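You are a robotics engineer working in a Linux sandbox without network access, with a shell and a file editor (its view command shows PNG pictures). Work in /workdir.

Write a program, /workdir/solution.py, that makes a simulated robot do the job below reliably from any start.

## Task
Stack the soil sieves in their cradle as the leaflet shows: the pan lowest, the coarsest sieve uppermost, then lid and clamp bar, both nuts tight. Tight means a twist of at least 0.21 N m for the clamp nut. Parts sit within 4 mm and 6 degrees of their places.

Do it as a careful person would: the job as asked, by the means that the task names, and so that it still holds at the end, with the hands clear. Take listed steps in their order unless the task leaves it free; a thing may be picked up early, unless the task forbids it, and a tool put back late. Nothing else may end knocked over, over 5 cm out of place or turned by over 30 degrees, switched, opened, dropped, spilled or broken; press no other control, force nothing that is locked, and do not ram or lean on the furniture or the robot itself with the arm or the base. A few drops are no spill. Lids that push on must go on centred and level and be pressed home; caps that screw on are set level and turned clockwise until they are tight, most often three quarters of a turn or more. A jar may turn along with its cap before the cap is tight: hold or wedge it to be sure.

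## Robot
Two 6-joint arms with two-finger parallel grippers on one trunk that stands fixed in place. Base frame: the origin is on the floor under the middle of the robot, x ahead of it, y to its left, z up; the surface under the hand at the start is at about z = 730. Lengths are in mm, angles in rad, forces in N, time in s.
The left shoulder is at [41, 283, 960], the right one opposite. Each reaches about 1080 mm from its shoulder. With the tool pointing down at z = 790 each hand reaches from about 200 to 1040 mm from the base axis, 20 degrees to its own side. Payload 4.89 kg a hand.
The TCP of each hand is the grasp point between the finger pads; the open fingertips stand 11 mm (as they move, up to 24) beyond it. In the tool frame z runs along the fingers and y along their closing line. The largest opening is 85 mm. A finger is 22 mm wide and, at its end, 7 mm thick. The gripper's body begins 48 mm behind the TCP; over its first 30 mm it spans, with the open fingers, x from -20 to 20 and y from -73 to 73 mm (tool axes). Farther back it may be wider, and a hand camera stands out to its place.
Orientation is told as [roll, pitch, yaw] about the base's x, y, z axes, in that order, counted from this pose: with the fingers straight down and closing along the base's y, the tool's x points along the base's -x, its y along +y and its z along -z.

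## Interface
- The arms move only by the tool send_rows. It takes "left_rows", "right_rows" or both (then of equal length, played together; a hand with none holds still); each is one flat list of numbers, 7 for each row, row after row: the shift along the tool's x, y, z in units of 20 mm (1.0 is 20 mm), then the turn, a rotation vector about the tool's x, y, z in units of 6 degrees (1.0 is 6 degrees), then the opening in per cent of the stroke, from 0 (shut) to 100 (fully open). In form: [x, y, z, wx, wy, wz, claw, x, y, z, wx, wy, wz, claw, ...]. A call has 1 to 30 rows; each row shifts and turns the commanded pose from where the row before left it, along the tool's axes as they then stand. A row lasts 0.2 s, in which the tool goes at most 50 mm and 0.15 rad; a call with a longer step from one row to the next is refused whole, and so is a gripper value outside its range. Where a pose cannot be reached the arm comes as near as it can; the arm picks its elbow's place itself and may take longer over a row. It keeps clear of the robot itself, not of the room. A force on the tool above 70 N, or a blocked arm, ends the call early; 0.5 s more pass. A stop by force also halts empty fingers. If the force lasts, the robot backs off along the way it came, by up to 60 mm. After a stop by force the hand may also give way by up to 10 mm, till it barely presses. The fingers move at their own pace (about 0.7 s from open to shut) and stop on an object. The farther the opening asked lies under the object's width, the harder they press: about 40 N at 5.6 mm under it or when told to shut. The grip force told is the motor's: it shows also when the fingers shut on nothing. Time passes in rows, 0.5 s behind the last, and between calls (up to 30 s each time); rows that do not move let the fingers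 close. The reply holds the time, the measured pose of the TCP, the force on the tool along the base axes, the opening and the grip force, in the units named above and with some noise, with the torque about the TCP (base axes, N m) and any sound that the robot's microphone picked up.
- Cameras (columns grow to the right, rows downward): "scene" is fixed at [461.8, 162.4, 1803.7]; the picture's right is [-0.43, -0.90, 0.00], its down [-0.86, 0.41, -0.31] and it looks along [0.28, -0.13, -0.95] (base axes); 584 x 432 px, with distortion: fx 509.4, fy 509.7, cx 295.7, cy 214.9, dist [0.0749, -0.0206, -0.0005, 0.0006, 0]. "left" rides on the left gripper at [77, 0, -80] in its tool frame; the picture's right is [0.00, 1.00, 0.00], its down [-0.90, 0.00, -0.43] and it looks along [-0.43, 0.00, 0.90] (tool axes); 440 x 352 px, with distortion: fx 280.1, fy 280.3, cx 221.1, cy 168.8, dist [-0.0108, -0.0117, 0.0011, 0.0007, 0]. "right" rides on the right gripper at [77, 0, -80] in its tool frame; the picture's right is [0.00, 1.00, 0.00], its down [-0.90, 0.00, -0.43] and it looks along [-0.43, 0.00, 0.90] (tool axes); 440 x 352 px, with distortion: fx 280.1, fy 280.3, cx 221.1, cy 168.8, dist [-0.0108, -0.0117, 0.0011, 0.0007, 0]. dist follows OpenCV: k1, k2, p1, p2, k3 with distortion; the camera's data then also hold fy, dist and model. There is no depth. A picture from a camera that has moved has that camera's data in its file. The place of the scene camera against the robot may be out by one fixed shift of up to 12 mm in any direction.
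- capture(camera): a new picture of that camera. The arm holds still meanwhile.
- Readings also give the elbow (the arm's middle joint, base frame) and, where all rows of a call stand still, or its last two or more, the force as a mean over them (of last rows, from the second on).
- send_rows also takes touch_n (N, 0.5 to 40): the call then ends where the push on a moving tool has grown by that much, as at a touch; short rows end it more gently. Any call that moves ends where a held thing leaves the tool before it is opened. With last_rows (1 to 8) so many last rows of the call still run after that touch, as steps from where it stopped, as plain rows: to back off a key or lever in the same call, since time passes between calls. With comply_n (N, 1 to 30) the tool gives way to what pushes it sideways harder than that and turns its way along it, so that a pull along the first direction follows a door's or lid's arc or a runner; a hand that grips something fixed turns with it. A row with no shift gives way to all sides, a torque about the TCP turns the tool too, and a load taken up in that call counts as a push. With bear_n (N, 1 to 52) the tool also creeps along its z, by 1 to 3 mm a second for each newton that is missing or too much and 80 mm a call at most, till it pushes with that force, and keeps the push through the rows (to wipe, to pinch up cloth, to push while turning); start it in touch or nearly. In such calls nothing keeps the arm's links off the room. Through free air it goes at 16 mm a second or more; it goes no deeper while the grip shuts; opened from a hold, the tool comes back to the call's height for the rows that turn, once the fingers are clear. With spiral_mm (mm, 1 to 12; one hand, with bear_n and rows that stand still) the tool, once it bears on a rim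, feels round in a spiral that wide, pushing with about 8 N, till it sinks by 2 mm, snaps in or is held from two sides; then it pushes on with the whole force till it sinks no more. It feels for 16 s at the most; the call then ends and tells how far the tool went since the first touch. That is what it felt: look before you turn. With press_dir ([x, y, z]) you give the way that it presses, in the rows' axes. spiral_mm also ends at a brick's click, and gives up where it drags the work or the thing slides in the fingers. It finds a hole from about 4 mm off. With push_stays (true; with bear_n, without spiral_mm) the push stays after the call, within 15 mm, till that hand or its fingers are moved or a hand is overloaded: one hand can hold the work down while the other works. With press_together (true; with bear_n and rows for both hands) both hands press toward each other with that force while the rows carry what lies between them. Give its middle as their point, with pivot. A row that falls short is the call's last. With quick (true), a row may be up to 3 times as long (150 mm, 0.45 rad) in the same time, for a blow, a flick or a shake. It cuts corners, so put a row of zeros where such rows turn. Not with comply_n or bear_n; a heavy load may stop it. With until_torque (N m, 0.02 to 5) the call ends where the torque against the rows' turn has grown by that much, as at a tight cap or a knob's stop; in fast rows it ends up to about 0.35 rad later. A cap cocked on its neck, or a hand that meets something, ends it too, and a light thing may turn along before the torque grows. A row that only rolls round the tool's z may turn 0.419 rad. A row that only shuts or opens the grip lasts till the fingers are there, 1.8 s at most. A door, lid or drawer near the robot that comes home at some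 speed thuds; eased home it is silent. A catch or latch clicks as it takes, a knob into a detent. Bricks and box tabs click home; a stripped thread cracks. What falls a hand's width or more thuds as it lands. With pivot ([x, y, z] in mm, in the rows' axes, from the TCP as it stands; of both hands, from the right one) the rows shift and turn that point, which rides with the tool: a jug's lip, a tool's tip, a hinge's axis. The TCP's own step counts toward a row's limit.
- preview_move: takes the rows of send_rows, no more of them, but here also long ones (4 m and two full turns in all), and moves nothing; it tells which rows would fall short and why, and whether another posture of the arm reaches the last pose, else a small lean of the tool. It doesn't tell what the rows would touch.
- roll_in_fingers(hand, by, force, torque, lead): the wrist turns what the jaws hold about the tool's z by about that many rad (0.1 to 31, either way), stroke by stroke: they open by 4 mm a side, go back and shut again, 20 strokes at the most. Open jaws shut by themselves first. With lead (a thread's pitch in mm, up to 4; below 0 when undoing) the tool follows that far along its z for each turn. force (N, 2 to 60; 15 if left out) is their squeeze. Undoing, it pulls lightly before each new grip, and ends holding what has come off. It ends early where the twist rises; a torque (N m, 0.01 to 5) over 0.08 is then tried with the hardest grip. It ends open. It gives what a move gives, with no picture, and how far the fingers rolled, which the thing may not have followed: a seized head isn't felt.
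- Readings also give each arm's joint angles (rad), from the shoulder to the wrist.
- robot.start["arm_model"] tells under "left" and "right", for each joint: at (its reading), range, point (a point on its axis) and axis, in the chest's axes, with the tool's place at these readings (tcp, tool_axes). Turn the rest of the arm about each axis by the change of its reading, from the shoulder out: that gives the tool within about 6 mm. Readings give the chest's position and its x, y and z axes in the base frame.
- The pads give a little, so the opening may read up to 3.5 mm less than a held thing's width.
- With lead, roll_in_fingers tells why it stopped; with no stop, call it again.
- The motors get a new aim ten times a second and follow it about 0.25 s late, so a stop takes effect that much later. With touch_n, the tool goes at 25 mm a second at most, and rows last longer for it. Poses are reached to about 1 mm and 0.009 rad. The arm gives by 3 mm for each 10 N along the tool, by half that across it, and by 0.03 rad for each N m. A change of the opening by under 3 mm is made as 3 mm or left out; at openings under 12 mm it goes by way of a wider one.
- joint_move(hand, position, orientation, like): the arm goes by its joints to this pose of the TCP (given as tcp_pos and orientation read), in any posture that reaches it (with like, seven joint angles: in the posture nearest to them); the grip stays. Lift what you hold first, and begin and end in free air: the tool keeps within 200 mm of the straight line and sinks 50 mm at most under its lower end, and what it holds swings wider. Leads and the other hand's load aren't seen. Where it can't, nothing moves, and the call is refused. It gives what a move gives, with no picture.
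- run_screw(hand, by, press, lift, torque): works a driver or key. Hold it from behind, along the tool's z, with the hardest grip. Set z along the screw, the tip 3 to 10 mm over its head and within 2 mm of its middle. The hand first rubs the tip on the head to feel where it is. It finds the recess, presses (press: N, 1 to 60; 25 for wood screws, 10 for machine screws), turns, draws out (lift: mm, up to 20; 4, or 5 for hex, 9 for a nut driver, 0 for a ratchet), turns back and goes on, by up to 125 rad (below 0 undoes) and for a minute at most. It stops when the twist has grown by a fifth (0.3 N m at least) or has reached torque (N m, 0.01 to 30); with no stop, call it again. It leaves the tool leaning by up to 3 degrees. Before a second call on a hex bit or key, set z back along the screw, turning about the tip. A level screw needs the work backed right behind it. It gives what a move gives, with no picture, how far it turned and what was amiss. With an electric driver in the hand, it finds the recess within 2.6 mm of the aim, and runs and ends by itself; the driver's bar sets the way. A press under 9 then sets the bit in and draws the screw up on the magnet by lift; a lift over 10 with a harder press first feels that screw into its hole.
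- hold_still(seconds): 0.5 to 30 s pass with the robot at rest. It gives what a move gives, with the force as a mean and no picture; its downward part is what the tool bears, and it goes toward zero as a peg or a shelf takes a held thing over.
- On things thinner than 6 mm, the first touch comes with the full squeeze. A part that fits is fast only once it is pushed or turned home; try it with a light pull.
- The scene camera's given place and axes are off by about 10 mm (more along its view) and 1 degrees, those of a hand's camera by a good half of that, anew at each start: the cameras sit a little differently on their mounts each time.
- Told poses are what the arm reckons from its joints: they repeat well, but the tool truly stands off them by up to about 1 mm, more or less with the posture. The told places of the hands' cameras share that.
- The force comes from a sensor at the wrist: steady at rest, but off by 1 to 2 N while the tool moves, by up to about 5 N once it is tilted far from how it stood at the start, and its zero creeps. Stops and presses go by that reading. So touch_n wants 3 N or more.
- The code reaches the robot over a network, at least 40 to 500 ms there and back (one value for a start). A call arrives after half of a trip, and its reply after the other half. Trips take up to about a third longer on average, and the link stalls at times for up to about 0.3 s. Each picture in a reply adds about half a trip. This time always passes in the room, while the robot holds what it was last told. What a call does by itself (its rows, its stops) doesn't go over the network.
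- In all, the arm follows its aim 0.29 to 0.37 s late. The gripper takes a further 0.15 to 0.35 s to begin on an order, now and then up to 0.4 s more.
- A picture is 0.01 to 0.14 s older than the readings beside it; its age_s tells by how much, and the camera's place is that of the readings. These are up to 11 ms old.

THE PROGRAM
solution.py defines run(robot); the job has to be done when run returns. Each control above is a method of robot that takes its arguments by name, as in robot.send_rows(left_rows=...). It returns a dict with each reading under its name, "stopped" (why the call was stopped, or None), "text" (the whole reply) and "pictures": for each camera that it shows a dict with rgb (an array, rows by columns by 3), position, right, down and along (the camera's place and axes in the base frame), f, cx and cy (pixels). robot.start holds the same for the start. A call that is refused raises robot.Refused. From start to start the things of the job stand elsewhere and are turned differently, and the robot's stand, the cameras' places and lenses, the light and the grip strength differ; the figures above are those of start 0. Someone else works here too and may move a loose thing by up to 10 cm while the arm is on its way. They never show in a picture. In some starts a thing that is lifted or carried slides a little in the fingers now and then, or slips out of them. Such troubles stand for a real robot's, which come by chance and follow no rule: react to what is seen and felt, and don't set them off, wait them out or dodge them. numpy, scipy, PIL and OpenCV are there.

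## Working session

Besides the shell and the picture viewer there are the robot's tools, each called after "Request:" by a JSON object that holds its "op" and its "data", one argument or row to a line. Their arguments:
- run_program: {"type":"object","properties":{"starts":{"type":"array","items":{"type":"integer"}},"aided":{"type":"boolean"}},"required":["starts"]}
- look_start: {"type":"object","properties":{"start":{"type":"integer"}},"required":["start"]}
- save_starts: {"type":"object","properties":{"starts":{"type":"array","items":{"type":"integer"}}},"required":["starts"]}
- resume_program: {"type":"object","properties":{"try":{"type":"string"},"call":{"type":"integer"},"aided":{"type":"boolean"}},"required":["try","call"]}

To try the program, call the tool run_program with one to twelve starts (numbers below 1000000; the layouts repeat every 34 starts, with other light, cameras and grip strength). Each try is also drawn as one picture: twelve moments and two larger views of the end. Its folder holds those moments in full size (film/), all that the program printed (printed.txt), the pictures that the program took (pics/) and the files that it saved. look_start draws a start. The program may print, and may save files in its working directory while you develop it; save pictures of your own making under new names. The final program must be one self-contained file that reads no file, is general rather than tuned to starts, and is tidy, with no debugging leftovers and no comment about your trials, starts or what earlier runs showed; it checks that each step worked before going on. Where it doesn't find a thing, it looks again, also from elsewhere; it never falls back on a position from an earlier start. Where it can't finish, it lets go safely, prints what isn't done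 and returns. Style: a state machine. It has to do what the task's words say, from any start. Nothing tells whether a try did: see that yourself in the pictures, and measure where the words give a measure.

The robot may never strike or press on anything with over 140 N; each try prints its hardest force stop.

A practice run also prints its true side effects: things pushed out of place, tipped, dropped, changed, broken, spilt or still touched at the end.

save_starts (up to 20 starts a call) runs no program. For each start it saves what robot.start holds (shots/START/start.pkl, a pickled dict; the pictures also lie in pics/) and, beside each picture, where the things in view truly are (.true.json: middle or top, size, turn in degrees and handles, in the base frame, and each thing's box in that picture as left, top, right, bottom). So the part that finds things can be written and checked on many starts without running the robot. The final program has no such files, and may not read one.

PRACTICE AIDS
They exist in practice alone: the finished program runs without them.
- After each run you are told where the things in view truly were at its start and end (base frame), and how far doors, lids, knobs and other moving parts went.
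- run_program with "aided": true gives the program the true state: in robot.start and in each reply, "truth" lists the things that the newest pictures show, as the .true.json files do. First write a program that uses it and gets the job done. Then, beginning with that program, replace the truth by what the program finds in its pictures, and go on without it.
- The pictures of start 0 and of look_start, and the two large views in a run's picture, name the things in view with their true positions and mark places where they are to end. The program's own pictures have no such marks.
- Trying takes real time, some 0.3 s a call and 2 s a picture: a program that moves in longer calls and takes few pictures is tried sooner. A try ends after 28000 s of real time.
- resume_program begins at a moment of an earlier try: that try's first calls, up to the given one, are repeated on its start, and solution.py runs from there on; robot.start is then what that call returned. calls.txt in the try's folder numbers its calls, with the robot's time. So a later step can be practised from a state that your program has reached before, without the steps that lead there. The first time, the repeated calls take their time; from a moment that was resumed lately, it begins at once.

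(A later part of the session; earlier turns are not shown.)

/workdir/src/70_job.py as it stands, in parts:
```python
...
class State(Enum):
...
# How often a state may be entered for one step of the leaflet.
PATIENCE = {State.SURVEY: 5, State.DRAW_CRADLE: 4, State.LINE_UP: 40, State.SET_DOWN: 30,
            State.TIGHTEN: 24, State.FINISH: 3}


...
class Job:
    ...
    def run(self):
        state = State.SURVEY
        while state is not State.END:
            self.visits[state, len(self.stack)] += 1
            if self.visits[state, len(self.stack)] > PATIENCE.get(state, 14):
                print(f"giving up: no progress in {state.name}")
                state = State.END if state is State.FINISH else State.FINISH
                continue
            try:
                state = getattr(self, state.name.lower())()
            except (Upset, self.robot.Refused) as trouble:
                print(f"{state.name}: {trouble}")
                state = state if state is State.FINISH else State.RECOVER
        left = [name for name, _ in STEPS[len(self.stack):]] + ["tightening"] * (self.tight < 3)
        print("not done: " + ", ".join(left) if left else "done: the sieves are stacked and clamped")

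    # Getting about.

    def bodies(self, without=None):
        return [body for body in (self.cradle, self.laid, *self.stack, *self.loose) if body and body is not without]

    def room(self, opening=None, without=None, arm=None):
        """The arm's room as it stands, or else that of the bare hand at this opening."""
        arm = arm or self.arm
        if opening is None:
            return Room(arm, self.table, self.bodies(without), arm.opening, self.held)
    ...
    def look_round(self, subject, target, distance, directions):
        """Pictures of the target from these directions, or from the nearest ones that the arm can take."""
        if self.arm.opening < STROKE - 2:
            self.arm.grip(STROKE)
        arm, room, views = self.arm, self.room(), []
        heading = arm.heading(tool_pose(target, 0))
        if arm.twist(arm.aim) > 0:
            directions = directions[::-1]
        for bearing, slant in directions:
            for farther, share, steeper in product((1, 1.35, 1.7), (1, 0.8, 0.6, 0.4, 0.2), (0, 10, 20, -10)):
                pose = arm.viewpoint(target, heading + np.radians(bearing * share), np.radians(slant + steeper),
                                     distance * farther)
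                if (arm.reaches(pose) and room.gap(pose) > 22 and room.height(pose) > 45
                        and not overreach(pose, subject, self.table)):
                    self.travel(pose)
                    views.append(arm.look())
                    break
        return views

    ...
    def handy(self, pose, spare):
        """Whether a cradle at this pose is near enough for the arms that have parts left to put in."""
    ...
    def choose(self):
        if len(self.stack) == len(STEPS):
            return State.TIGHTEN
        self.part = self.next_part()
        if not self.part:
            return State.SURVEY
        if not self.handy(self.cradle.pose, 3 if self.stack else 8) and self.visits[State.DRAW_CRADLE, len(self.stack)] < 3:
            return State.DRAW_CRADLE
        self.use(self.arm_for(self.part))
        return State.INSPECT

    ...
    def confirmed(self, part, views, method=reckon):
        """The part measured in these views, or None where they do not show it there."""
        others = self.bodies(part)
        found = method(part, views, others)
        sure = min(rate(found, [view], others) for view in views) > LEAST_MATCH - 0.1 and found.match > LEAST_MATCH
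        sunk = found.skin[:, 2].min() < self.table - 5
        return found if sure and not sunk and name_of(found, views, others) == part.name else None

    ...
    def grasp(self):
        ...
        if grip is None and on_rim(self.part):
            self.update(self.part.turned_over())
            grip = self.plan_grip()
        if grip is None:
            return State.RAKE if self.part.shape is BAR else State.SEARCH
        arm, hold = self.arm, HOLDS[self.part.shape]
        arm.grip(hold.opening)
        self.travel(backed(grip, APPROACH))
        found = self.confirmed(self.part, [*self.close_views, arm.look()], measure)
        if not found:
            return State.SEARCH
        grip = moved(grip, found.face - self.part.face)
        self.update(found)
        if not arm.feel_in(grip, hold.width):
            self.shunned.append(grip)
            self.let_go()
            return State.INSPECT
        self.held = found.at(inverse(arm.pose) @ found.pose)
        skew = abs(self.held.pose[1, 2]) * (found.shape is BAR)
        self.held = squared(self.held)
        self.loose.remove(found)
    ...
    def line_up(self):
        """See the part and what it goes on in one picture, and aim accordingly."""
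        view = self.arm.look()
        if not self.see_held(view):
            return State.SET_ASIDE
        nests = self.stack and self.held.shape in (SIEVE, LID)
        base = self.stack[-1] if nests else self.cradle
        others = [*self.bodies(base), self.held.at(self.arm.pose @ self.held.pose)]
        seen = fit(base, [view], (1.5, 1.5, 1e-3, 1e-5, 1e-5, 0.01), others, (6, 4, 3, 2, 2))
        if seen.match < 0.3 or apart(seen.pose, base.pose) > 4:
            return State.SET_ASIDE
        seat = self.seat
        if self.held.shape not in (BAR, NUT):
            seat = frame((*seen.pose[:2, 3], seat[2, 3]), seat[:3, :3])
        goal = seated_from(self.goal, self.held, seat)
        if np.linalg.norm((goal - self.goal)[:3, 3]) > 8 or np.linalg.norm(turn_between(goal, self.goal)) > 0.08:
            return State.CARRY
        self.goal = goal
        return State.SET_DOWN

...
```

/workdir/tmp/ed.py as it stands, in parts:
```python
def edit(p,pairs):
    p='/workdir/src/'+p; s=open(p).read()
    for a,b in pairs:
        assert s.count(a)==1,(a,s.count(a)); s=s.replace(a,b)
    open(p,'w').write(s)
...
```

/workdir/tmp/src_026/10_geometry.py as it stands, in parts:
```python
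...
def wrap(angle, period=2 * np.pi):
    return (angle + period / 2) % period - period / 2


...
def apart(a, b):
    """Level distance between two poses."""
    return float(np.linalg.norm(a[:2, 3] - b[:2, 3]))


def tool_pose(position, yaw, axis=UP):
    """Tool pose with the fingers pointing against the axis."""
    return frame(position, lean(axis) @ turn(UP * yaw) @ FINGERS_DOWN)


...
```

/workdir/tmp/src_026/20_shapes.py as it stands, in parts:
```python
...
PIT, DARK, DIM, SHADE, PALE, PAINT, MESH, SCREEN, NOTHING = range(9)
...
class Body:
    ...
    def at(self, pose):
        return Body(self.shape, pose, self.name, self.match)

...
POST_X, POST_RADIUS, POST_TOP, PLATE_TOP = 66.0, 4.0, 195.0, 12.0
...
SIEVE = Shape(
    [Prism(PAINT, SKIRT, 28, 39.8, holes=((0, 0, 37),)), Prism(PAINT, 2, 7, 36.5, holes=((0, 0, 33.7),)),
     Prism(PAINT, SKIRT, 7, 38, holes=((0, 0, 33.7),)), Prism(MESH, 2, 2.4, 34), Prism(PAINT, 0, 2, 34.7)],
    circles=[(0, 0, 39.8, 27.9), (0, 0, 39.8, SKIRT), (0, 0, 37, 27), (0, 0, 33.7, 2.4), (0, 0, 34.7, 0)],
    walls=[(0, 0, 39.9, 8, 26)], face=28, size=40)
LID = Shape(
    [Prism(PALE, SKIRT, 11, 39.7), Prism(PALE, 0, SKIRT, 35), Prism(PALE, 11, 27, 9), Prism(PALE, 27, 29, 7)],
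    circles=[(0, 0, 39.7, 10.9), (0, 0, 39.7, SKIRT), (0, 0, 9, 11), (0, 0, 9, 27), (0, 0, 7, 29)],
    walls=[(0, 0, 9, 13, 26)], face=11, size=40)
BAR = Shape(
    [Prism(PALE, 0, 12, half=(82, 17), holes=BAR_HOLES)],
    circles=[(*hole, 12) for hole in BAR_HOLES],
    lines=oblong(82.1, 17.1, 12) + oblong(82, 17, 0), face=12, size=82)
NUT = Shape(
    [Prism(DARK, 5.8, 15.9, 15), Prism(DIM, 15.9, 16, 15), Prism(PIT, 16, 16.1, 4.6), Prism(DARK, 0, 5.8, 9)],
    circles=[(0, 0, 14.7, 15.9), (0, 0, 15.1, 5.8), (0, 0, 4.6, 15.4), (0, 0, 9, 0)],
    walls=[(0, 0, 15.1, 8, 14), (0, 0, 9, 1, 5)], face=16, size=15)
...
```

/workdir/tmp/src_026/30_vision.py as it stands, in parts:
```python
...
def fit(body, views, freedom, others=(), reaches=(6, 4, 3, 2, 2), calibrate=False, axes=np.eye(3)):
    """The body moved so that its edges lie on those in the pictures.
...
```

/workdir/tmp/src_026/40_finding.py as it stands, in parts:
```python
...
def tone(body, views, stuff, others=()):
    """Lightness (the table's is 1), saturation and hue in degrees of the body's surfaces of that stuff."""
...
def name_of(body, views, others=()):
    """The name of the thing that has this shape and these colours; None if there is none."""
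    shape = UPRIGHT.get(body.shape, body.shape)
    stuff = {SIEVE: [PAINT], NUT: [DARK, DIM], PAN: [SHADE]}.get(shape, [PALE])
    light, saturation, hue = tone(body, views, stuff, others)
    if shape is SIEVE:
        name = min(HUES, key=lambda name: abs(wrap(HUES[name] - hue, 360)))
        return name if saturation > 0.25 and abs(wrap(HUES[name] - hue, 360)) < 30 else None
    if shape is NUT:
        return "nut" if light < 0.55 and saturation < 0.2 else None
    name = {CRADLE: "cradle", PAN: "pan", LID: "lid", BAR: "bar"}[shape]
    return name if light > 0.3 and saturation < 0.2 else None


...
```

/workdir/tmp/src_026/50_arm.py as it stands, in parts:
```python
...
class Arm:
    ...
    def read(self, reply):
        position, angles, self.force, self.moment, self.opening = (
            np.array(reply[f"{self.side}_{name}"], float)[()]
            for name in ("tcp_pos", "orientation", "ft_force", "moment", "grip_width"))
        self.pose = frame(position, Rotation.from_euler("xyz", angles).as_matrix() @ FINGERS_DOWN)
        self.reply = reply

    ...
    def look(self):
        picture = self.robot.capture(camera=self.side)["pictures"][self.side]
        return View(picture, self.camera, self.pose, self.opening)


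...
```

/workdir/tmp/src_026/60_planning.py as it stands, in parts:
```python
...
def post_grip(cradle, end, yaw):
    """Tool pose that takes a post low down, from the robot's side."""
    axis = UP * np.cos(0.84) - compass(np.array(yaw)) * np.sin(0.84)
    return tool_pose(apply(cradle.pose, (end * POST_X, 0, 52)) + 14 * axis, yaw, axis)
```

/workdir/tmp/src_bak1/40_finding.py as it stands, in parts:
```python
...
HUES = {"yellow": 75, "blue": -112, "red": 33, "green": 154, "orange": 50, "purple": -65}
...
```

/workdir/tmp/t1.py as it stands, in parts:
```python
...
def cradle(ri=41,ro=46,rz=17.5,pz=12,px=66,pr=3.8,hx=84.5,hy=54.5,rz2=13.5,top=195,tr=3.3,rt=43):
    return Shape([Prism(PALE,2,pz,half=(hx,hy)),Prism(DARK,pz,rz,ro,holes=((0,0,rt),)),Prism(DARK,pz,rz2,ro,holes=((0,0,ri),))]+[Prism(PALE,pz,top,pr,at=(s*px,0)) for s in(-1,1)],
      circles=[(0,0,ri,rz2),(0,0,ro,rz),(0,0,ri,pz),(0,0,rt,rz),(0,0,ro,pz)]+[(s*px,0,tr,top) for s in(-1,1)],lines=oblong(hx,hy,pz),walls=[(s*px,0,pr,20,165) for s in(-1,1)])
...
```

```bash
cd /workdir; python3 - <<'E'
exec(open('/workdir/tmp/ed.py').read())
edit('40_finding.py',[("""        return name if saturation > 0.25 and abs(wrap(HUES[name] - hue, 360)) < 30 else None
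    if shape is NUT:
        return "nut" if light < 0.55 and saturation < 0.2 else None
""","""        return name if saturation > 0.2 and abs(wrap(HUES[name] - hue, 360)) < 30 else None
    if shape is NUT:
        side = tone(body, views, [DARK], others)[0]     # its top may gleam
        return "nut" if min(light, side) < 0.55 and saturation < 0.2 else None
""")])
edit('60_planning.py',[("(end * POST_X, 0, 52)) + 14 * axis","(end * POST_X, 0, 57)) + 6 * axis")])
edit('70_job.py',[("""        nests = self.stack and self.held.shape in (SIEVE, LID)
        base = self.stack[-1] if nests else self.cradle
        others = [*self.bodies(base), self.held.at(self.arm.pose @ self.held.pose)]
        seen = fit(base, [view], (1.5, 1.5, 1e-3, 1e-5, 1e-5, 0.01), others, (6, 4, 3, 2, 2))
        if seen.match < 0.3 or apart(seen.pose, base.pose) > 4:
            return State.SET_ASIDE
        seat = self.seat
        if self.held.shape not in (BAR, NUT):
""","""        held = self.held.at(self.arm.pose @ self.held.pose)
        top = [body for body in (self.cradle, *self.stack) if body.shape is not NUT][-1]
        for base in (top, self.cradle):
            seen = fit(base, [view], (1.5, 1.5, 1e-3, 1e-5, 1e-5, 0.01), [*self.bodies(base), held], (6, 4, 3, 2, 2))
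            if seen.match > 0.3 and apart(seen.pose, base.pose) < 4:
                break
        else:
            return State.SET_ASIDE
        seat = self.seat
        if held.shape not in (BAR, NUT):
"""),
("""        heading = arm.heading(tool_pose(target, 0))
""","""        setbacks = self.tries(State.SEARCH) + self.tries(State.SURVEY) - (not self.stack)
        heading = arm.heading(tool_pose(target, 0)) + 0.3 * np.sin(2.4 * setbacks)
"""),
("""        \"\"\"Pictures of the target from these directions, or from the nearest ones that the arm can take.\"\"\"
""","""        \"\"\"Pictures of the target from these directions, or from the nearest ones that the arm can take.

        After each setback the directions are turned a little.
        \"\"\"
"""),
("""        if not self.handy(self.cradle.pose, 3 if self.stack else 8) and self.visits[State.DRAW_CRADLE, len(self.stack)] < 3:
""","""        if not self.handy(self.cradle.pose, 3 if self.stack else 8) and self.tries(State.DRAW_CRADLE) < MOST_TOWS:
"""),
("""            if self.visits[state, len(self.stack)] > PATIENCE.get(state, 14):
""","""            if self.tries(state) > PATIENCE.get(state, 14):
"""),
("""    # Getting about.
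""","""    def tries(self, state):
        \"\"\"How often the state was entered for the present step of the leaflet.\"\"\"
        return self.visits[state, len(self.stack)]

    # Getting about.
"""),
("""PATIENCE = {State.SURVEY: 5, State.DRAW_CRADLE: 4, State.LINE_UP: 40, State.SET_DOWN: 30,
            State.TIGHTEN: 24, State.FINISH: 3}
""","""PATIENCE = {State.SURVEY: 5, State.CHOOSE: 24, State.LINE_UP: 40, State.SET_DOWN: 30, State.TIGHTEN: 24,
            State.FINISH: 3}
MOST_TOWS = 6
"""),
("""        found = self.confirmed(self.part, [*self.close_views, arm.look()], measure)
        if not found:
            return State.SEARCH
""","""        found = self.confirmed(self.part, [*self.close_views, arm.look()], measure)
        if not found:
            self.shunned += [grip] * (self.tries(State.SEARCH) > 0)
            return State.SEARCH
""")])
E
tmp/mk.sh; cat tmp/c8.py | head -30; timeout 560 python3 tmp/c8.py | tail -20
```

```text
exec(open('/workdir/tmp/ds.py').read())
NAMES=['pan',*HUES,'lid','bar','nut','nut']; ims=[]
PO=pickle.load(open('/workdir/tmp/poses.pkl','rb'))
for s in map(int,sys.argv[1:]) if sys.argv[1:] else sorted(datasets()):
    d=loadc(s); vs=d['V']('survey'); t0=time.time()
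    cr=Body(CRADLE,PO[s]['sieve cradle'],'cradle')
    c2=sightings(vs,730,[CRADLE],WORKTOP)
    F=identify(vs,737,NAMES,[cr]); o=[]
    for b in F:
        e=min(np.linalg.norm(b.face-Body(b.shape,p).face) for k,p in PO[s].items() if kind_of(k)==b.name)
        o.append('%s %.2f%s'%(b.name[:3],b.match,' ERR%d'%e if e>4 else ''))
    print(s,len(F),'%.0fs'%(time.time()-t0),' '.join(o),'| cradle',[(round(b.match,2),int(apart(b.pose,cr.pose))) for b in c2 if apart(b.pose,cr.pose)>20][:1],round(c2[0].match,2))
    g=Ground(vs,730,cr); im=cv2.cvtColor(np.clip(g.width*2+(g.width>0)*80,0,255).astype(np.uint8)[::-1,::-1],cv2.COLOR_GRAY2BGR); ims.append(label(im,s))
sheet(ims,cols=4)
1 11 32s blu 0.91 ora 0.89 yel 0.88 red 0.88 gre 0.87 pur 0.84 bar 0.93 pan 0.81 lid 0.74 nut 0.90 nut 0.77 | cradle [(0.4, 175)] 0.94
2 11 28s red 0.86 ora 0.86 blu 0.85 gre 0.82 pur 0.81 yel 0.84 bar 0.82 lid 0.71 pan 0.68 nut 0.89 nut 0.84 | cradle [(0.43, 223)] 0.94
3 11 30s yel 0.91 gre 0.87 red 0.86 ora 0.86 blu 0.82 pur 0.87 ERR4 bar 0.94 pan 0.80 lid 0.75 nut 0.93 nut 0.92 | cradle [(0.44, 340)] 0.96
5 11 33s gre 0.87 yel 0.86 ora 0.86 blu 0.85 pur 0.83 red 0.82 bar 0.91 pan 0.79 lid 0.71 nut 0.89 nut 0.89 | cradle [(0.36, 353)] 0.94
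6 11 29s blu 0.89 ora 0.88 red 0.87 yel 0.86 gre 0.86 pur 0.81 bar 0.86 pan 0.77 lid 0.74 nut 0.93 nut 0.85 | cradle [(0.43, 195)] 0.96
8 11 28s yel 0.89 red 0.87 ora 0.86 blu 0.86 gre 0.82 pur 0.80 bar 0.81 lid 0.71 pan 0.69 nut 0.92 nut 0.90 | cradle [(0.47, 436)] 0.95
10 11 33s gre 0.89 ora 0.88 red 0.86 yel 0.85 blu 0.83 pur 0.84 bar 0.93 pan 0.80 lid 0.77 nut 0.92 nut 0.85 | cradle [(0.54, 220)] 0.93
12 11 32s yel 0.88 ora 0.86 red 0.86 blu 0.85 gre 0.81 pur 0.80 bar 0.87 pan 0.72 lid 0.72 nut 0.90 nut 0.83 | cradle [(0.39, 317)] 0.91
14 11 32s red 0.90 yel 0.87 gre 0.87 ora 0.86 blu 0.84 pur 0.81 bar 0.94 pan 0.75 lid 0.71 nut 0.91 nut 0.85 | cradle [(0.39, 201)] 0.93
15 11 30s yel 0.90 ora 0.90 blu 0.88 red 0.88 gre 0.86 pur 0.76 bar 0.88 pan 0.77 lid 0.79 nut 0.93 nut 0.92 | cradle [(0.39, 373)] 0.92
16 11 29s blu 0.88 yel 0.87 red 0.86 ora 0.86 pur 0.85 gre 0.86 bar 0.92 pan 0.75 lid 0.72 nut 0.92 nut 0.91 | cradle [(0.53, 302)] 0.95
18 11 29s yel 0.91 blu 0.91 red 0.90 ora 0.88 pur 0.84 gre 0.84 bar 0.87 pan 0.77 lid 0.74 nut 0.91 nut 0.90 | cradle [(0.38, 290)] 0.93
21 11 26s yel 0.89 ora 0.88 red 0.88 gre 0.83 blu 0.79 pur 0.85 bar 0.74 lid 0.71 pan 0.70 nut 0.89 nut 0.79 | cradle [(0.44, 189)] 0.95
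23 11 31s red 0.92 yel 0.90 ora 0.88 gre 0.86 blu 0.83 pur 0.91 bar 0.93 pan 0.79 lid 0.75 nut 0.91 nut 0.91 | cradle [(0.45, 323)] 0.96
```

```bash
cd /workdir && ls && ls src tmp | head -120 && wc -l src/*.py solution.py
```

```text
pics
runs
shots
solution.py
src
start0
tmp
src:
10_geometry.py
20_shapes.py
30_vision.py
40_finding.py
50_arm.py
60_planning.py
70_job.py
90_dev.py

tmp:
95_exp_bar.py
95_exp_drop.py
95_exp_flip.py
95_exp_rim.py
a.png
b.png
base.py
c.png
c1.py
c10.py
c11.py
c12.py
c13.py
c14.py
c15.py
c16.py
c17.py
c18.py
c19.py
c2.py
c20.py
c21.py
c22.py
c23.py
c24.py
c3.py
c4.py
c5.py
c6.py
c7.py
c8.py
c9.py
cal_1.pkl
cal_10.pkl
cal_12.pkl
cal_14.pkl
cal_15.pkl
cal_16.pkl
cal_18.pkl
cal_2.pkl
cal_21.pkl
cal_23.pkl
cal_3.pkl
cal_5.pkl
cal_6.pkl
cal_8.pkl
cams_1.pkl
cams_10.pkl
cams_12.pkl
cams_14.pkl
cams_15.pkl
cams_16.pkl
cams_18.pkl
cams_2.pkl
cams_21.pkl
cams_23.pkl
cams_3.pkl
cams_5.pkl
cams_6.pkl
cams_8.pkl
caps.py
crop.py
dev.py
ds.py
e1.py
e2.py
e3.py
e4.py
e5.py
e6.py
ed.py
exp_head.py
lay.py
lg.sh
lv.py
mk.sh
mont.py
mounts0.pkl
o1.txt
o17.txt
o19.txt
poses.pkl
src_013
src_019
src_026
src_bak1
st.py
t1.py
t2.py
    96 src/10_geometry.py
   241 src/20_shapes.py
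   190 src/30_vision.py
   259 src/40_finding.py
   204 src/50_arm.py
   163 src/60_planning.py
   689 src/70_job.py
    86 src/90_dev.py
  1928 solution.py
  3856 total
```

```bash
cd /workdir && cat src/70_job.py
```

```text
# --------------------------------------------------------------------- job

# The leaflet's order, with the height of each part's underside over the table.
STEPS = (("pan", 12), ("yellow sieve", 28), ("blue sieve", 50), ("red sieve", 72), ("green sieve", 94),
         ("orange sieve", 116), ("purple sieve", 138), ("lid", 160), ("bar", 171), ("nut", 183), ("nut", 183))
NUT_PERCH, NUT_PLAY, THREAD_PITCH, NUT_TORQUE = POST_TOP - 4.5, 0.4, 1.25, 0.3
CARRY_HEIGHT, APPROACH = 242.0, 35.0
MEETING_X, MEETING_HEIGHT, MEETING_BEARING = 660.0, 330.0, np.radians(55)

# Survey stations (x, y outward, lean) and directions of view (bearing, slant in degrees).
STATIONS = ((620, 470, 0), (620, 190, 0), (810, 190, 0.2), (810, 470, 0.2))
ALL_ROUND = ((-110, 18), (-55, 38), (0, 18), (0, 48), (55, 38), (110, 18))
THREE_SIDES = ((-65, 30), (0, 42), (65, 30))
TWO_SIDES = ((-65, 28), (65, 28))


class State(Enum):
    SURVEY = auto()
    CALIBRATE = auto()
    TAKE_STOCK = auto()
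    CHOOSE = auto()
    DRAW_CRADLE = auto()
    INSPECT = auto()
    SEARCH = auto()
    RAKE = auto()
    GRASP = auto()
    TURN_OVER = auto()
    CARRY = auto()
    LINE_UP = auto()
    SET_DOWN = auto()
    SET_ASIDE = auto()
    SCREW = auto()
    CHECK = auto()
    TIGHTEN = auto()
    RECOVER = auto()
    FINISH = auto()
    END = auto()


# How often a state may be entered for one step of the leaflet.
PATIENCE = {State.SURVEY: 5, State.CHOOSE: 24, State.LINE_UP: 40, State.SET_DOWN: 30, State.TIGHTEN: 24,
            State.FINISH: 3}
MOST_TOWS = 6


class Upset(Exception):
    """A move was stopped or cannot be made, or the part left the fingers."""


class Job:
    """The state machine: each state is the method of that name, and returns the next state."""

    def __init__(self, robot):
        self.robot = robot
        self.arms = [Arm(robot, "left"), Arm(robot, "right")]
        self.arm = self.arms[0]      # the arm at work; the other one is parked
        self.table = TABLE
        self.cradle = None
        self.stack = []              # parts that were seen to be seated
        self.loose = []              # parts that lie about
        self.part = None             # the part in the works
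        self.held = None             # that part in the tool frame, while it is held
        self.laid = None             # that part in the cradle, till it is checked
        self.seat = self.goal = None
        self.overview, self.close_views = [], []
        self.ground = self.extent = None
        self.misses, self.shunned = 0, []
        self.tight = 0               # how many times in a row a nut was found tight
        self.visits = Counter()

    def run(self):
        state = State.SURVEY
        while state is not State.END:
            self.visits[state, len(self.stack)] += 1
            if self.tries(state) > PATIENCE.get(state, 14):
                print(f"giving up: no progress in {state.name}")
                state = State.END if state is State.FINISH else State.FINISH
                continue
            try:
                state = getattr(self, state.name.lower())()
            except (Upset, self.robot.Refused) as trouble:
                print(f"{state.name}: {trouble}")
                state = state if state is State.FINISH else State.RECOVER
        left = [name for name, _ in STEPS[len(self.stack):]] + ["tightening"] * (self.tight < 3)
        print("not done: " + ", ".join(left) if left else "done: the sieves are stacked and clamped")

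    def tries(self, state):
        """How often the state was entered for the present step of the leaflet."""
        return self.visits[state, len(self.stack)]

    # Getting about.

    def bodies(self, without=None):
        return [body for body in (self.cradle, self.laid, *self.stack, *self.loose) if body and body is not without]

    def room(self, opening=None, without=None, arm=None):
        """The arm's room as it stands, or else that of the bare hand at this opening."""
        arm = arm or self.arm
        if opening is None:
            return Room(arm, self.table, self.bodies(without), arm.opening, self.held)
        return Room(arm, self.table, self.bodies(without), opening)

    def move(self, goal, pace=45.0):
        if self.arm.miss(goal) > 0.5 and not self.arm.go(goal, pace=pace):
            raise Upset(self.arm.reply["stopped"] or "a pose was not reached")

    def travel(self, goal):
        way = self.room().route(goal)
        if not way:
            raise Upset("no way is clear")
        for waypoint in way:
            if np.linalg.norm((waypoint - self.arm.aim)[:3]) > 3 or waypoint is goal:
                self.move(waypoint, 25.0 if self.held or waypoint is goal else 45.0)

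    def parking(self, arm):
        return tool_pose((540, 470 * arm.outward, self.table + 300), 0)

    def park(self):
        self.travel(self.parking(self.arm))

    def use(self, arm):
        if arm is not self.arm:
            self.park()
            self.arm = arm

    def arm_for(self, part):
        """The arm nearer to the part, unless only the other one can take it to a seat."""
        def merit(arm):
            slack = arm.slack(tool_pose(part.face, 0))
            return slack > -30 and any(self.can_serve(arm, seat, 0) for seat in self.seats(part.name)), slack
        return max(self.arms, key=merit)

    def look_round(self, subject, target, distance, directions):
        """Pictures of the target from these directions, or from the nearest ones that the arm can take.

        After each setback the directions are turned a little.
        """
        if self.arm.opening < STROKE - 2:
            self.arm.grip(STROKE)
        arm, room, views = self.arm, self.room(), []
        setbacks = self.tries(State.SEARCH) + self.tries(State.SURVEY) - (not self.stack)
        heading = arm.heading(tool_pose(target, 0)) + 0.3 * np.sin(2.4 * setbacks)
        if arm.twist(arm.aim) > 0:
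            directions = directions[::-1]
        for bearing, slant in directions:
            for farther, share, steeper in product((1, 1.35, 1.7), (1, 0.8, 0.6, 0.4, 0.2), (0, 10, 20, -10)):
                pose = arm.viewpoint(target, heading + np.radians(bearing * share), np.radians(slant + steeper),
                                     distance * farther)
                if (arm.reaches(pose) and room.gap(pose) > 22 and room.height(pose) > 45
                        and not overreach(pose, subject, self.table)):
                    self.travel(pose)
                    views.append(arm.look())
                    break
        return views

    # The cradle and its seats.

    def seats(self, name):
        """Where the part of this name may go."""
        if name != "nut":
            return [self.cradle.pose @ frame(UP * dict(STEPS)[name])]
        posts = [self.cradle.pose @ frame((*post, NUT_PERCH)) for post in POSTS]
        nuts = [body for body in (*self.stack, self.laid) if body and body.shape is NUT]
        return [post for post in posts if all(apart(post, nut.pose) > 20 for nut in nuts)]

    def can_serve(self, arm, seat, spare):
        return arm.slack(tool_pose((*seat[:2, 3], self.table + CARRY_HEIGHT), 0)) > spare

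    def handy(self, pose, spare):
        """Whether a cradle at this pose is near enough for the arms that have parts left to put in."""
        for part in self.loose:
            arm = max(self.arms, key=lambda arm: arm.slack(tool_pose(part.face, 0)))
            spots = [(*post, 0) for post in POSTS] if part.name == "nut" else [(0, 0, 0)]
            if not all(self.can_serve(arm, pose @ frame(spot), spare) for spot in spots):
                return False
        return True

    def shift_cradle(self, cradle):
        """Take the cradle to stand here now, with all that is in it."""
        change = cradle.pose @ inverse(self.cradle.pose)
        for body in filter(None, (*self.stack, self.laid)):
            body.pose = change @ body.pose
        self.cradle = cradle

    def spot_cradle(self, views, area):
        """Look for the cradle afresh in these views; True where it was found."""
        seen = sightings(views, self.table, [CRADLE], area)
        if not seen or seen[0].match < (0.3 if self.stack else 0.55):
            return False
        if self.cradle and abs(wrap(yaw_of(seen[0].pose) - yaw_of(self.cradle.pose))) > np.pi / 2:
            seen[0].pose = seen[0].pose @ frame(axes=turn(UP * np.pi))
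        self.cradle = self.cradle or seen[0]
        self.shift_cradle(seen[0].at(frame((*seen[0].pose[:2, 3], self.table), turn(UP * yaw_of(seen[0].pose)))))
        return True

    def follow_cradle(self, views):
        """Measure the cradle in these views; True where they bear it out."""
        for again in (False, True):
            if again and not self.spot_cradle(views, around(self.cradle.face, 220)):
                break
            cradle = measure(self.cradle, views, self.bodies(self.cradle))
            if cradle.match > 0.55:
                self.shift_cradle(cradle)
                return True
        return False

    # Finding things.

    def survey(self):
        """Look over the whole table, each time from other places."""
        count = sum(n for (state, _), n in self.visits.items() if state is State.SURVEY) - 1
        shift = 45 * compass(np.array(2.4 * count)) * (count > 0)
        self.overview = []
        for arm in self.arms[::-1]:
            self.use(arm)
            arm.grip(STROKE)
            views = []
            for x, y, slope in STATIONS:
                station = tool_pose(shift + (x, y * arm.outward, self.table + 300), 0, unit(UP - (slope, 0, 0)))
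                self.travel(arm.drawn_in(station))
                views.append(arm.look())
            arm.camera.cast = colour_cast(views, self.table)
            self.overview += views
        if self.ground:
            found = self.follow_cradle(self.overview) or self.spot_cradle(self.overview, WORKTOP)
            return State.TAKE_STOCK if found else State.SURVEY
        return State.CALIBRATE if self.spot_cradle(self.overview, WORKTOP) else State.SURVEY

    def calibrate(self):
        """Learn how each camera sits on its hand, from the empty cradle."""
        for arm in sorted(self.arms, key=lambda arm: arm is not self.arm):
            self.use(arm)
            views = self.look_round(self.cradle, self.cradle.pose[:3, 3] + UP * 60, 320, ALL_ROUND)
            if len(views) < 3 or not self.spot_cradle(views, around(self.cradle.face, 200)):
                return State.SURVEY
            self.cradle = calibrate(self.cradle, views)
            self.table = self.cradle.pose[2, 3]
            if self.cradle.match < 0.6:
                return State.SURVEY
        return State.TAKE_STOCK if self.overview else State.CHOOSE

    @property
    def front(self):
        """How near to the robot things stood at the start; the table's edge is not much nearer."""
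        return self.extent[..., 0].min()

    def missing(self):
        return [name for name, _ in STEPS[len(self.stack) + bool(self.laid):]]

    def take_stock(self):
        """Name and place all loose parts from the survey's pictures."""
        self.loose = []
        self.loose = identify(self.overview, self.table + 7, self.missing(), self.bodies())
        if not self.ground:
            self.ground = Ground(self.overview, self.table, self.cradle)
            self.extent = cv2.convexHull(np.array([body.face[:2] for body in self.bodies()], np.float32))
        views, self.overview = self.overview, []
        if self.missing() and not self.laid and not self.next_part():
            found = self.look_for(self.missing()[0], views, WORKTOP)
            if found:
                return self.book(found)
        return State.CHECK if self.stack or self.laid else State.CHOOSE

    def look_for(self, name, views, area):
        """The part that is due, lying anyhow in this area or on top of the stack."""
        area = (max(area[0][0], self.front - 75), area[0][1]), area[1]
        levels = (self.table + 7, area), (self.table + STEPS[len(self.stack)][1], around(self.cradle.face, 150))
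        return find_fallen(views, name, self.bodies(), levels)

    def book(self, part):
        """Note the part that is due as seated, as a nut that is yet to be run down, or as loose."""
        on_seat = part.shape not in UPRIGHT and min(apart(part.pose, seat) for seat in self.seats(part.name)) < 3
        height = part.pose[2, 3] - self.table - STEPS[len(self.stack)][1]
        if on_seat and -4 < height < 2 and tilt_of(part.pose) < (0.2 if part.shape is NUT else 0.06):
            self.stack.append(part)
            self.shunned = []
        elif on_seat and part.shape is NUT and 0 < height < 10:
            self.laid = part
            return State.SCREW
        else:
            self.loose.append(part)
        return State.CHOOSE

    def next_part(self):
        """The loose part that is due next, if it is known where one lies."""
        parts = [part for part in self.loose if [part.name] == self.missing()[:1]]
        return min(parts, key=lambda part: apart(part.pose, self.cradle.pose), default=None)

    def choose(self):
        if len(self.stack) == len(STEPS):
            return State.TIGHTEN
        self.part = self.next_part()
        if not self.part:
            return State.SURVEY
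        if not self.handy(self.cradle.pose, 3 if self.stack else 8) and self.tries(State.DRAW_CRADLE) < MOST_TOWS:
            return State.DRAW_CRADLE
        self.use(self.arm_for(self.part))
        return State.INSPECT

    def update(self, part):
        self.loose[self.loose.index(self.part)] = self.part = part

    def confirmed(self, part, views, method=reckon):
        """The part measured in these views, or None where they do not show it there."""
        others = self.bodies(part)
        found = method(part, views, others)
        sure = min(rate(found, [view], others) for view in views) > LEAST_MATCH - 0.1 and found.match > LEAST_MATCH
        sunk = found.skin[:, 2].min() < self.table - 5
        return found if sure and not sunk and name_of(found, views, others) == part.name else None

    def inspect(self):
        """Measure the part from close by."""
        part = self.part
        self.close_views = self.look_round(part, part.face, HOLDS[part.shape].sight, TWO_SIDES)
        found = self.close_views and self.confirmed(part, self.close_views)
        if not found:
            return State.SEARCH
        self.update(found)
        return State.GRASP

    def search(self):
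        """Look round the place where the part was last known to be."""
        place = np.array([*self.part.face[:2], self.table + 20])
        views = self.look_round(self.part, place, 320, THREE_SIDES)
        self.loose.remove(self.part)
        found = self.look_for(self.part.name, views, around(place, 240))
        return self.book(found) if found else State.CHOOSE

    # Bringing the cradle within reach.

    def plan_tow(self):
        """The arm, the grip on a post, the way to draw it, and where the cradle should then stand."""
< truncated lines 335-399 >
...  self.move(self.arm.drawn_in(moved(self.arm.aim, UP * rise), 2), 12)

    def plan_grip(self):
        return choose_grip(self.room(HOLDS[self.part.shape].opening, self.part), self.part, APPROACH, self.shunned)

    def grasp(self):
        grip = self.plan_grip()
        if grip is None and on_rim(self.part):
            self.update(self.part.turned_over())
            grip = self.plan_grip()
        if grip is None:
            return State.RAKE if self.part.shape is BAR else State.SEARCH
        arm, hold = self.arm, HOLDS[self.part.shape]
        arm.grip(hold.opening)
        self.travel(backed(grip, APPROACH))
        found = self.confirmed(self.part, [*self.close_views, arm.look()], measure)
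        if not found:
            self.shunned += [grip] * (self.tries(State.SEARCH) > 0)
            return State.SEARCH
        grip = moved(grip, found.face - self.part.face)
        self.update(found)
        if not arm.feel_in(grip, hold.width):
            self.shunned.append(grip)
            self.let_go()
            return State.INSPECT
        self.held = found.at(inverse(arm.pose) @ found.pose)
        skew = abs(self.held.pose[1, 2]) * (found.shape is BAR)
        self.held = squared(self.held)
        self.loose.remove(found)
        self.move(arm.drawn_in(moved(arm.aim, UP * APPROACH), 2), 8)
        if not self.see_held(arm.look()) or skew > 0.05 or -self.held.pose[2, 2] < np.cos(0.85):
            self.shunned.append(grip)
            return State.SET_ASIDE
        self.misses = 0
        if self.held.shape in UPRIGHT:
            return State.TURN_OVER if -self.held.pose[2, 2] > np.cos(0.3) else State.SET_ASIDE
        return State.CARRY

    def turn_over(self):
        """Pass a part that lay on its head to the other hand, which takes it from the other side."""
        giver, taker = self.arm, self.arms[self.arm is self.arms[0]]
        ready = {arm: tool_pose((720, 300 * arm.outward, self.table + MEETING_HEIGHT), 0) for arm in self.arms}
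        self.travel(ready[giver])
        try:
            along = compass(np.array(MEETING_BEARING * giver.outward))
            self.move(tool_pose((MEETING_X, 0, self.table + MEETING_HEIGHT), 0, along), 25)
            if self.see_held(giver.look()):
                self.take_from(giver, taker)
        finally:
            for arm in (taker, giver):
                if arm.pose[2, 2] > -0.9:
                    for goal in (backed(arm.aim, 50 if arm is taker else 25), ready[arm]):
                        arm.go(goal, pace=20) or arm.go(goal, pace=20)
            for arm in self.arms:
                if arm is not self.arm:
                    arm.go(self.parking(arm))
        return State.CARRY if self.arm is taker and self.see_held(taker.look()) else State.SET_ASIDE

    def take_from(self, giver, taker):
        """Take the giver's part with the fingers crosswise to the giver's; the giver then lets go."""
        part = self.held.at(giver.pose @ self.held.pose).turned_over()
        grip = min((straight_grip(part, spin) for spin in np.radians(range(0, 360, 3))),
                   key=lambda pose: 10 * abs(pose[:3, 1] @ giver.pose[:3, 1]) + abs(taker.twist(pose)))
        taker.grip(HOLDS[part.shape].opening)
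        if not taker.go(backed(grip, 80), pace=25):
            return
        hand = Body(fingers_shape(giver.opening), giver.pose)
        seen = fit(part, [taker.look()], (1.5, 1.5, 1.5, 0.01, 0.01, 0.01), [hand], (8, 6, 4, 3, 2, 2))
        if seen.match > LEAST_MATCH:
            grip, part = moved(grip, seen.face - part.face), seen
        if taker.feel_in(grip, HOLDS[part.shape].width):
            giver.grip(HOLDS[self.held.shape].opening)
            self.arm, self.part, self.held = taker, part, squared(part.at(inverse(taker.pose) @ part.pose))
        else:
            taker.grip(HOLDS[part.shape].opening)

    def holding(self):
        return bool(self.held) and abs(self.arm.opening - HOLDS[self.held.shape].width) < 5

    def see_held(self, view):
        """Measure how the part sits in the fingers; True where the picture shows it."""
        if not self.holding():
            raise Upset("the part is not in the fingers")
        found = measure_held(self.held.at(self.arm.pose @ self.held.pose), view, self.arm.pose, self.bodies())
        if found.match > LEAST_HELD_MATCH:
            self.held = found.at(inverse(self.arm.pose) @ found.pose)
        return found.match > LEAST_HELD_MATCH

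    # Putting it in.

    def carry(self):
        """Take the part to a little above its seat."""
        hold, seats = HOLDS[self.held.shape], self.seats(self.held.name)
        rise = max(self.table + POST_TOP + 15 - seats[0][2, 3], hold.hover)
        self.goal = choose_placing(self.room(hold.opening), self.held, seats, rise)
        if self.goal is None:
            return State.SET_ASIDE
        self.seat = min(seats, key=lambda seat: apart(seat, self.goal @ self.held.pose))
        if apart(self.arm.pose, self.cradle.pose) > 130:
            self.travel(self.foot_of_climb())
        self.travel(moved(self.goal, UP * hold.hover))
        return State.LINE_UP

    def foot_of_climb(self):
        """Where the part, carried low so far, is to rise: by the cradle, off the table's edge and other parts."""
        arm, room, options = self.arm, self.room(), [(np.inf, self.arm.aim)]
        for radius, bearing in product((150, 180, 210), np.radians(range(0, 360, 15))):
            place = self.cradle.pose[:3, 3] + radius * compass(bearing)
            pose = room.raised(frame(place, self.goal[:3, :3]), LOW_WAY)
            top = moved(pose, UP * (POST_TOP + 22 - LOW_WAY))
            if arm.slack(top) > 15 and min(map(room.gap, arm.through([pose, top], 40))) > 20:
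                beside = min([apart(pose, part.pose) - part.shape.size for part in self.loose] + [100])
                cost = apart(pose, self.goal) + 0.6 * apart(pose, arm.pose) + 2 * max(self.front + 110 - place[0], 0)
                cost += 60 * abs(compass(bearing) @ self.cradle.pose[:3, 0]) + max(self.held.shape.size + 20 - beside, 0)
                options.append((cost, pose))
        return min(options, key=lambda option: option[0])[1]

    def line_up(self):
        """See the part and what it goes on in one picture, and aim accordingly."""
        view = self.arm.look()
        if not self.see_held(view):
            return State.SET_ASIDE
        held = self.held.at(self.arm.pose @ self.held.pose)
        top = [body for body in (self.cradle, *self.stack) if body.shape is not NUT][-1]
        for base in (top, self.cradle):
            seen = fit(base, [view], (1.5, 1.5, 1e-3, 1e-5, 1e-5, 0.01), [*self.bodies(base), held], (6, 4, 3, 2, 2))
            if seen.match > 0.3 and apart(seen.pose, base.pose) < 4:
                break
        else:
            return State.SET_ASIDE
        seat = self.seat
        if held.shape not in (BAR, NUT):
            seat = frame((*seen.pose[:2, 3], seat[2, 3]), seat[:3, :3])
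        goal = seated_from(self.goal, self.held, seat)
        if np.linalg.norm((goal - self.goal)[:3, 3]) > 8 or np.linalg.norm(turn_between(goal, self.goal)) > 0.08:
            return State.CARRY
        self.goal = goal
        return State.SET_DOWN

    def feel_down(self, goal, beyond):
        """Lower the part till it bears, at most so far beyond the goal; return its height over the goal."""
        arm, before = self.arm, np.inf
        for force in (4, 5, 6):
            arm.go(moved(arm.aim, UP * (goal[2, 3] - beyond - arm.pose[2, 3])), pace=2, touch_n=force)
            if not self.holding() or "left the tool" in (arm.reply["stopped"] or ""):
                raise Upset("the part left the fingers")
            height = arm.pose[2, 3] - goal[2, 3]
            if height < 1 or height > before - 1.5:
                break
            before = height
        return height

    def set_down(self):
        """Feel the part into its seat; where it stays high, lift it and try again a little aside."""
        arm, hold = self.arm, HOLDS[self.held.shape]
        goal = moved(self.goal, 0.9 * np.sqrt(max(self.misses - 1, 0)) * compass(np.array(2.4 * self.misses)))
        self.move(moved(goal, UP * hold.entry), 8)
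        arm.settle(moved(goal, UP * hold.entry))
        if self.feel_down(goal, 3) > 2:
            self.misses += 1
            self.move(moved(arm.aim, UP * (goal[2, 3] + hold.hover - arm.pose[2, 3])), 5)
            return State.LINE_UP if self.misses < 8 else State.SET_ASIDE
        self.laid = self.held.at(arm.pose @ self.held.pose)
        self.let_go()
        return State.SCREW if self.laid.shape is NUT else State.CHECK

    def free_spots(self):
        """Poses at which the held part may lie level on the table or on a board, the nearest first."""
        shape, spots = self.held.shape, []
        rim = np.vstack([(shape.size + 12) * compass(np.linspace(0, 2 * np.pi, 24)), np.zeros(3)])
        rim[:, 1] *= 1 if shape.round else 0.35
        here = (self.arm.pose @ self.held.pose)[:3, 3]
        for place in level_grid(np.arange(690, 910, 15.0), np.arange(-500, 501, 15.0), self.table).reshape(-1, 3):
            if cv2.pointPolygonTest(self.extent, tuple(map(float, place[:2])), False) > 0:
                for yaw in (0,) if shape.round else (0, np.pi / 2):
                    pose = frame(place, turn(UP * yaw))
                    points = apply(pose, rim)
                    gap = distance_from(self.bodies(), points + 10 * UP).min()
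                    bare = np.mean(self.ground.room(points) > 0)
                    if gap > 10 and self.arm.slack(tool_pose(place + 60 * UP, 0)) > 25:
                        cost = np.linalg.norm(place - here) + 2000 * min(bare, 1 - bare) - 4 * min(gap, 40)
                        spots.append((cost, pose))
        return [pose for _, pose in sorted(spots, key=lambda spot: spot[0])]

    def set_aside(self):
        """Put the part down on a free spot, as level as the hand allows, to take it afresh."""
        room, spots = self.room(HOLDS[self.held.shape].opening), self.free_spots()[:40]
        placings = (choose_placing(room, righted(self.held, share), [spot], 60)
                    for share in (0, 0.4, 0.7, 1) for spot in spots)
        goal = next((placing for placing in placings if placing is not None), None)
        if goal is None:
            return State.CARRY
        goal = moved(goal, UP * (self.table - apply(goal, self.held.skin)[:, 2].min()))
        self.travel(moved(goal, UP * 40))
        self.see_held(self.arm.look())
        self.feel_down(goal, 12)
        self.part = self.held.at(self.arm.pose @ self.held.pose)
        self.loose.append(self.part)
        self.let_go()
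        return State.CHECK

    # The nuts.

    def turn_nut(self, nut, angle):
        """Take the nut on its post from straight above and turn it by this angle; True where it gets tight first."""
        arm, hold = self.arm, HOLDS[NUT]
        grip = tool_pose(nut.pose[:3, 3] + UP * (hold.middle - hold.depth + finger_reach(hold.width)), 0)
        grip = tool_pose(grip[:3, 3], arm.heading(grip))
        self.part, stopped = nut, None
        arm.grip(hold.opening)
        self.travel(arm.drawn_in(backed(grip, 26), 2))
        seen = fit(nut, [arm.look()], (1, 1, 0.7, 0.03, 0.03, 0.01), self.bodies(nut), (8, 6, 4, 3, 2, 2))
        if seen.match > LEAST_MATCH and arm.feel_in(moved(grip, seen.face - nut.face), hold.width):
            while angle > 0.5 and not stopped:
                arm.read(self.robot.roll_in_fingers(hand=arm.side, by=min(angle, 30.0), lead=THREAD_PITCH,
                                                    torque=NUT_TORQUE))
                arm.aim, stopped, rolled = arm.pose, arm.reply["stopped"], abs(arm.reply["fingers rolled"])
                nut.pose[2, 3] -= THREAD_PITCH * rolled / (2 * np.pi)
                angle -= max(rolled, 1.0)
        self.let_go()
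        return "torque" in (stopped or "")

    def screw(self):
        """Run the nut down to just above the bar; one nut alone would only tip the bar."""
        way = min(self.laid.pose[2, 3] - self.table, NUT_PERCH) - STEPS[-1][1] - NUT_PLAY
        self.turn_nut(self.laid, float(2 * np.pi * way / THREAD_PITCH))
        return State.CHECK

    def tighten(self):
        """Tighten the nuts by turns, till each has met the torque with the other one tight."""
        nut = self.stack[-1]
        self.use(max(self.arms, key=lambda arm: (arm is self.arm) * 50 + arm.slack(tool_pose(nut.face, 0))))
        self.tight = self.tight + 1 if self.turn_nut(nut, 3.0) else 0
        self.stack[-2:] = nut, self.stack[-2]
        return State.FINISH if self.tight >= 3 else State.TIGHTEN

    # Checking, and coping.

    def check(self):
        """Measure the cradle with the arm that works next, and see that the last part is seated."""
        upcoming = self.next_part()
        self.use(self.arm_for(upcoming) if upcoming else self.arm)
        top = self.laid or (self.stack[-1] if self.stack else self.cradle)
        target = np.array([*self.cradle.pose[:2, 3], (top.face[2] + self.table) / 2 + 30])
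        views = self.look_round(self.cradle, target, 280, THREE_SIDES)
        if len(views) < 2 or not self.follow_cradle(views):
            return State.SURVEY
        covered = any(apart(part.pose, self.cradle.pose) < 90 for part in self.loose)
        if self.stack and not self.laid and not covered:
            self.laid = self.stack.pop()
        if not self.laid:
            return State.CHOOSE
        self.part, found = self.laid, self.confirmed(self.laid, views)
        self.laid = None
        if found and found.pose[2, 3] > self.table + STEPS[len(self.stack)][1] - 4:
            return self.book(found)
        self.loose.append(self.part)
        return State.SEARCH

    def recover(self):
        """After a stop or a loss: get clear, and find out how things stand."""
        arm, lost = self.arm, self.held
        arm.rest(1.0)
        if self.holding():
            arm.go(arm.drawn_in(moved(arm.aim, UP * APPROACH), 2), pace=8)
            return State.SET_ASIDE
        self.held = None
        if not lost:
            arm.grip(max(arm.opening, 40))
            arm.go(arm.drawn_in(moved(arm.aim, UP * APPROACH), 2), pace=8)
            return State.SURVEY
        place = (arm.pose @ lost.pose)[:3, 3]
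        seat = min(self.seats(lost.name), key=lambda seat: apart(seat, frame(place)))
        arm.go(arm.drawn_in(moved(arm.aim, UP * APPROACH), 2), pace=8)
        if apart(seat, frame(place)) < 45:
            self.laid = lost.at(seat)
            return State.CHECK
        self.part = lost.at(frame((*place[:2], self.table + 7)))
        self.loose.append(self.part)
        return State.SEARCH

    def finish(self):
        """Leave the hands empty and clear."""
        if self.holding():
            self.set_aside()
        self.park()
        return State.END


def run(robot):
    Job(robot).run()
```

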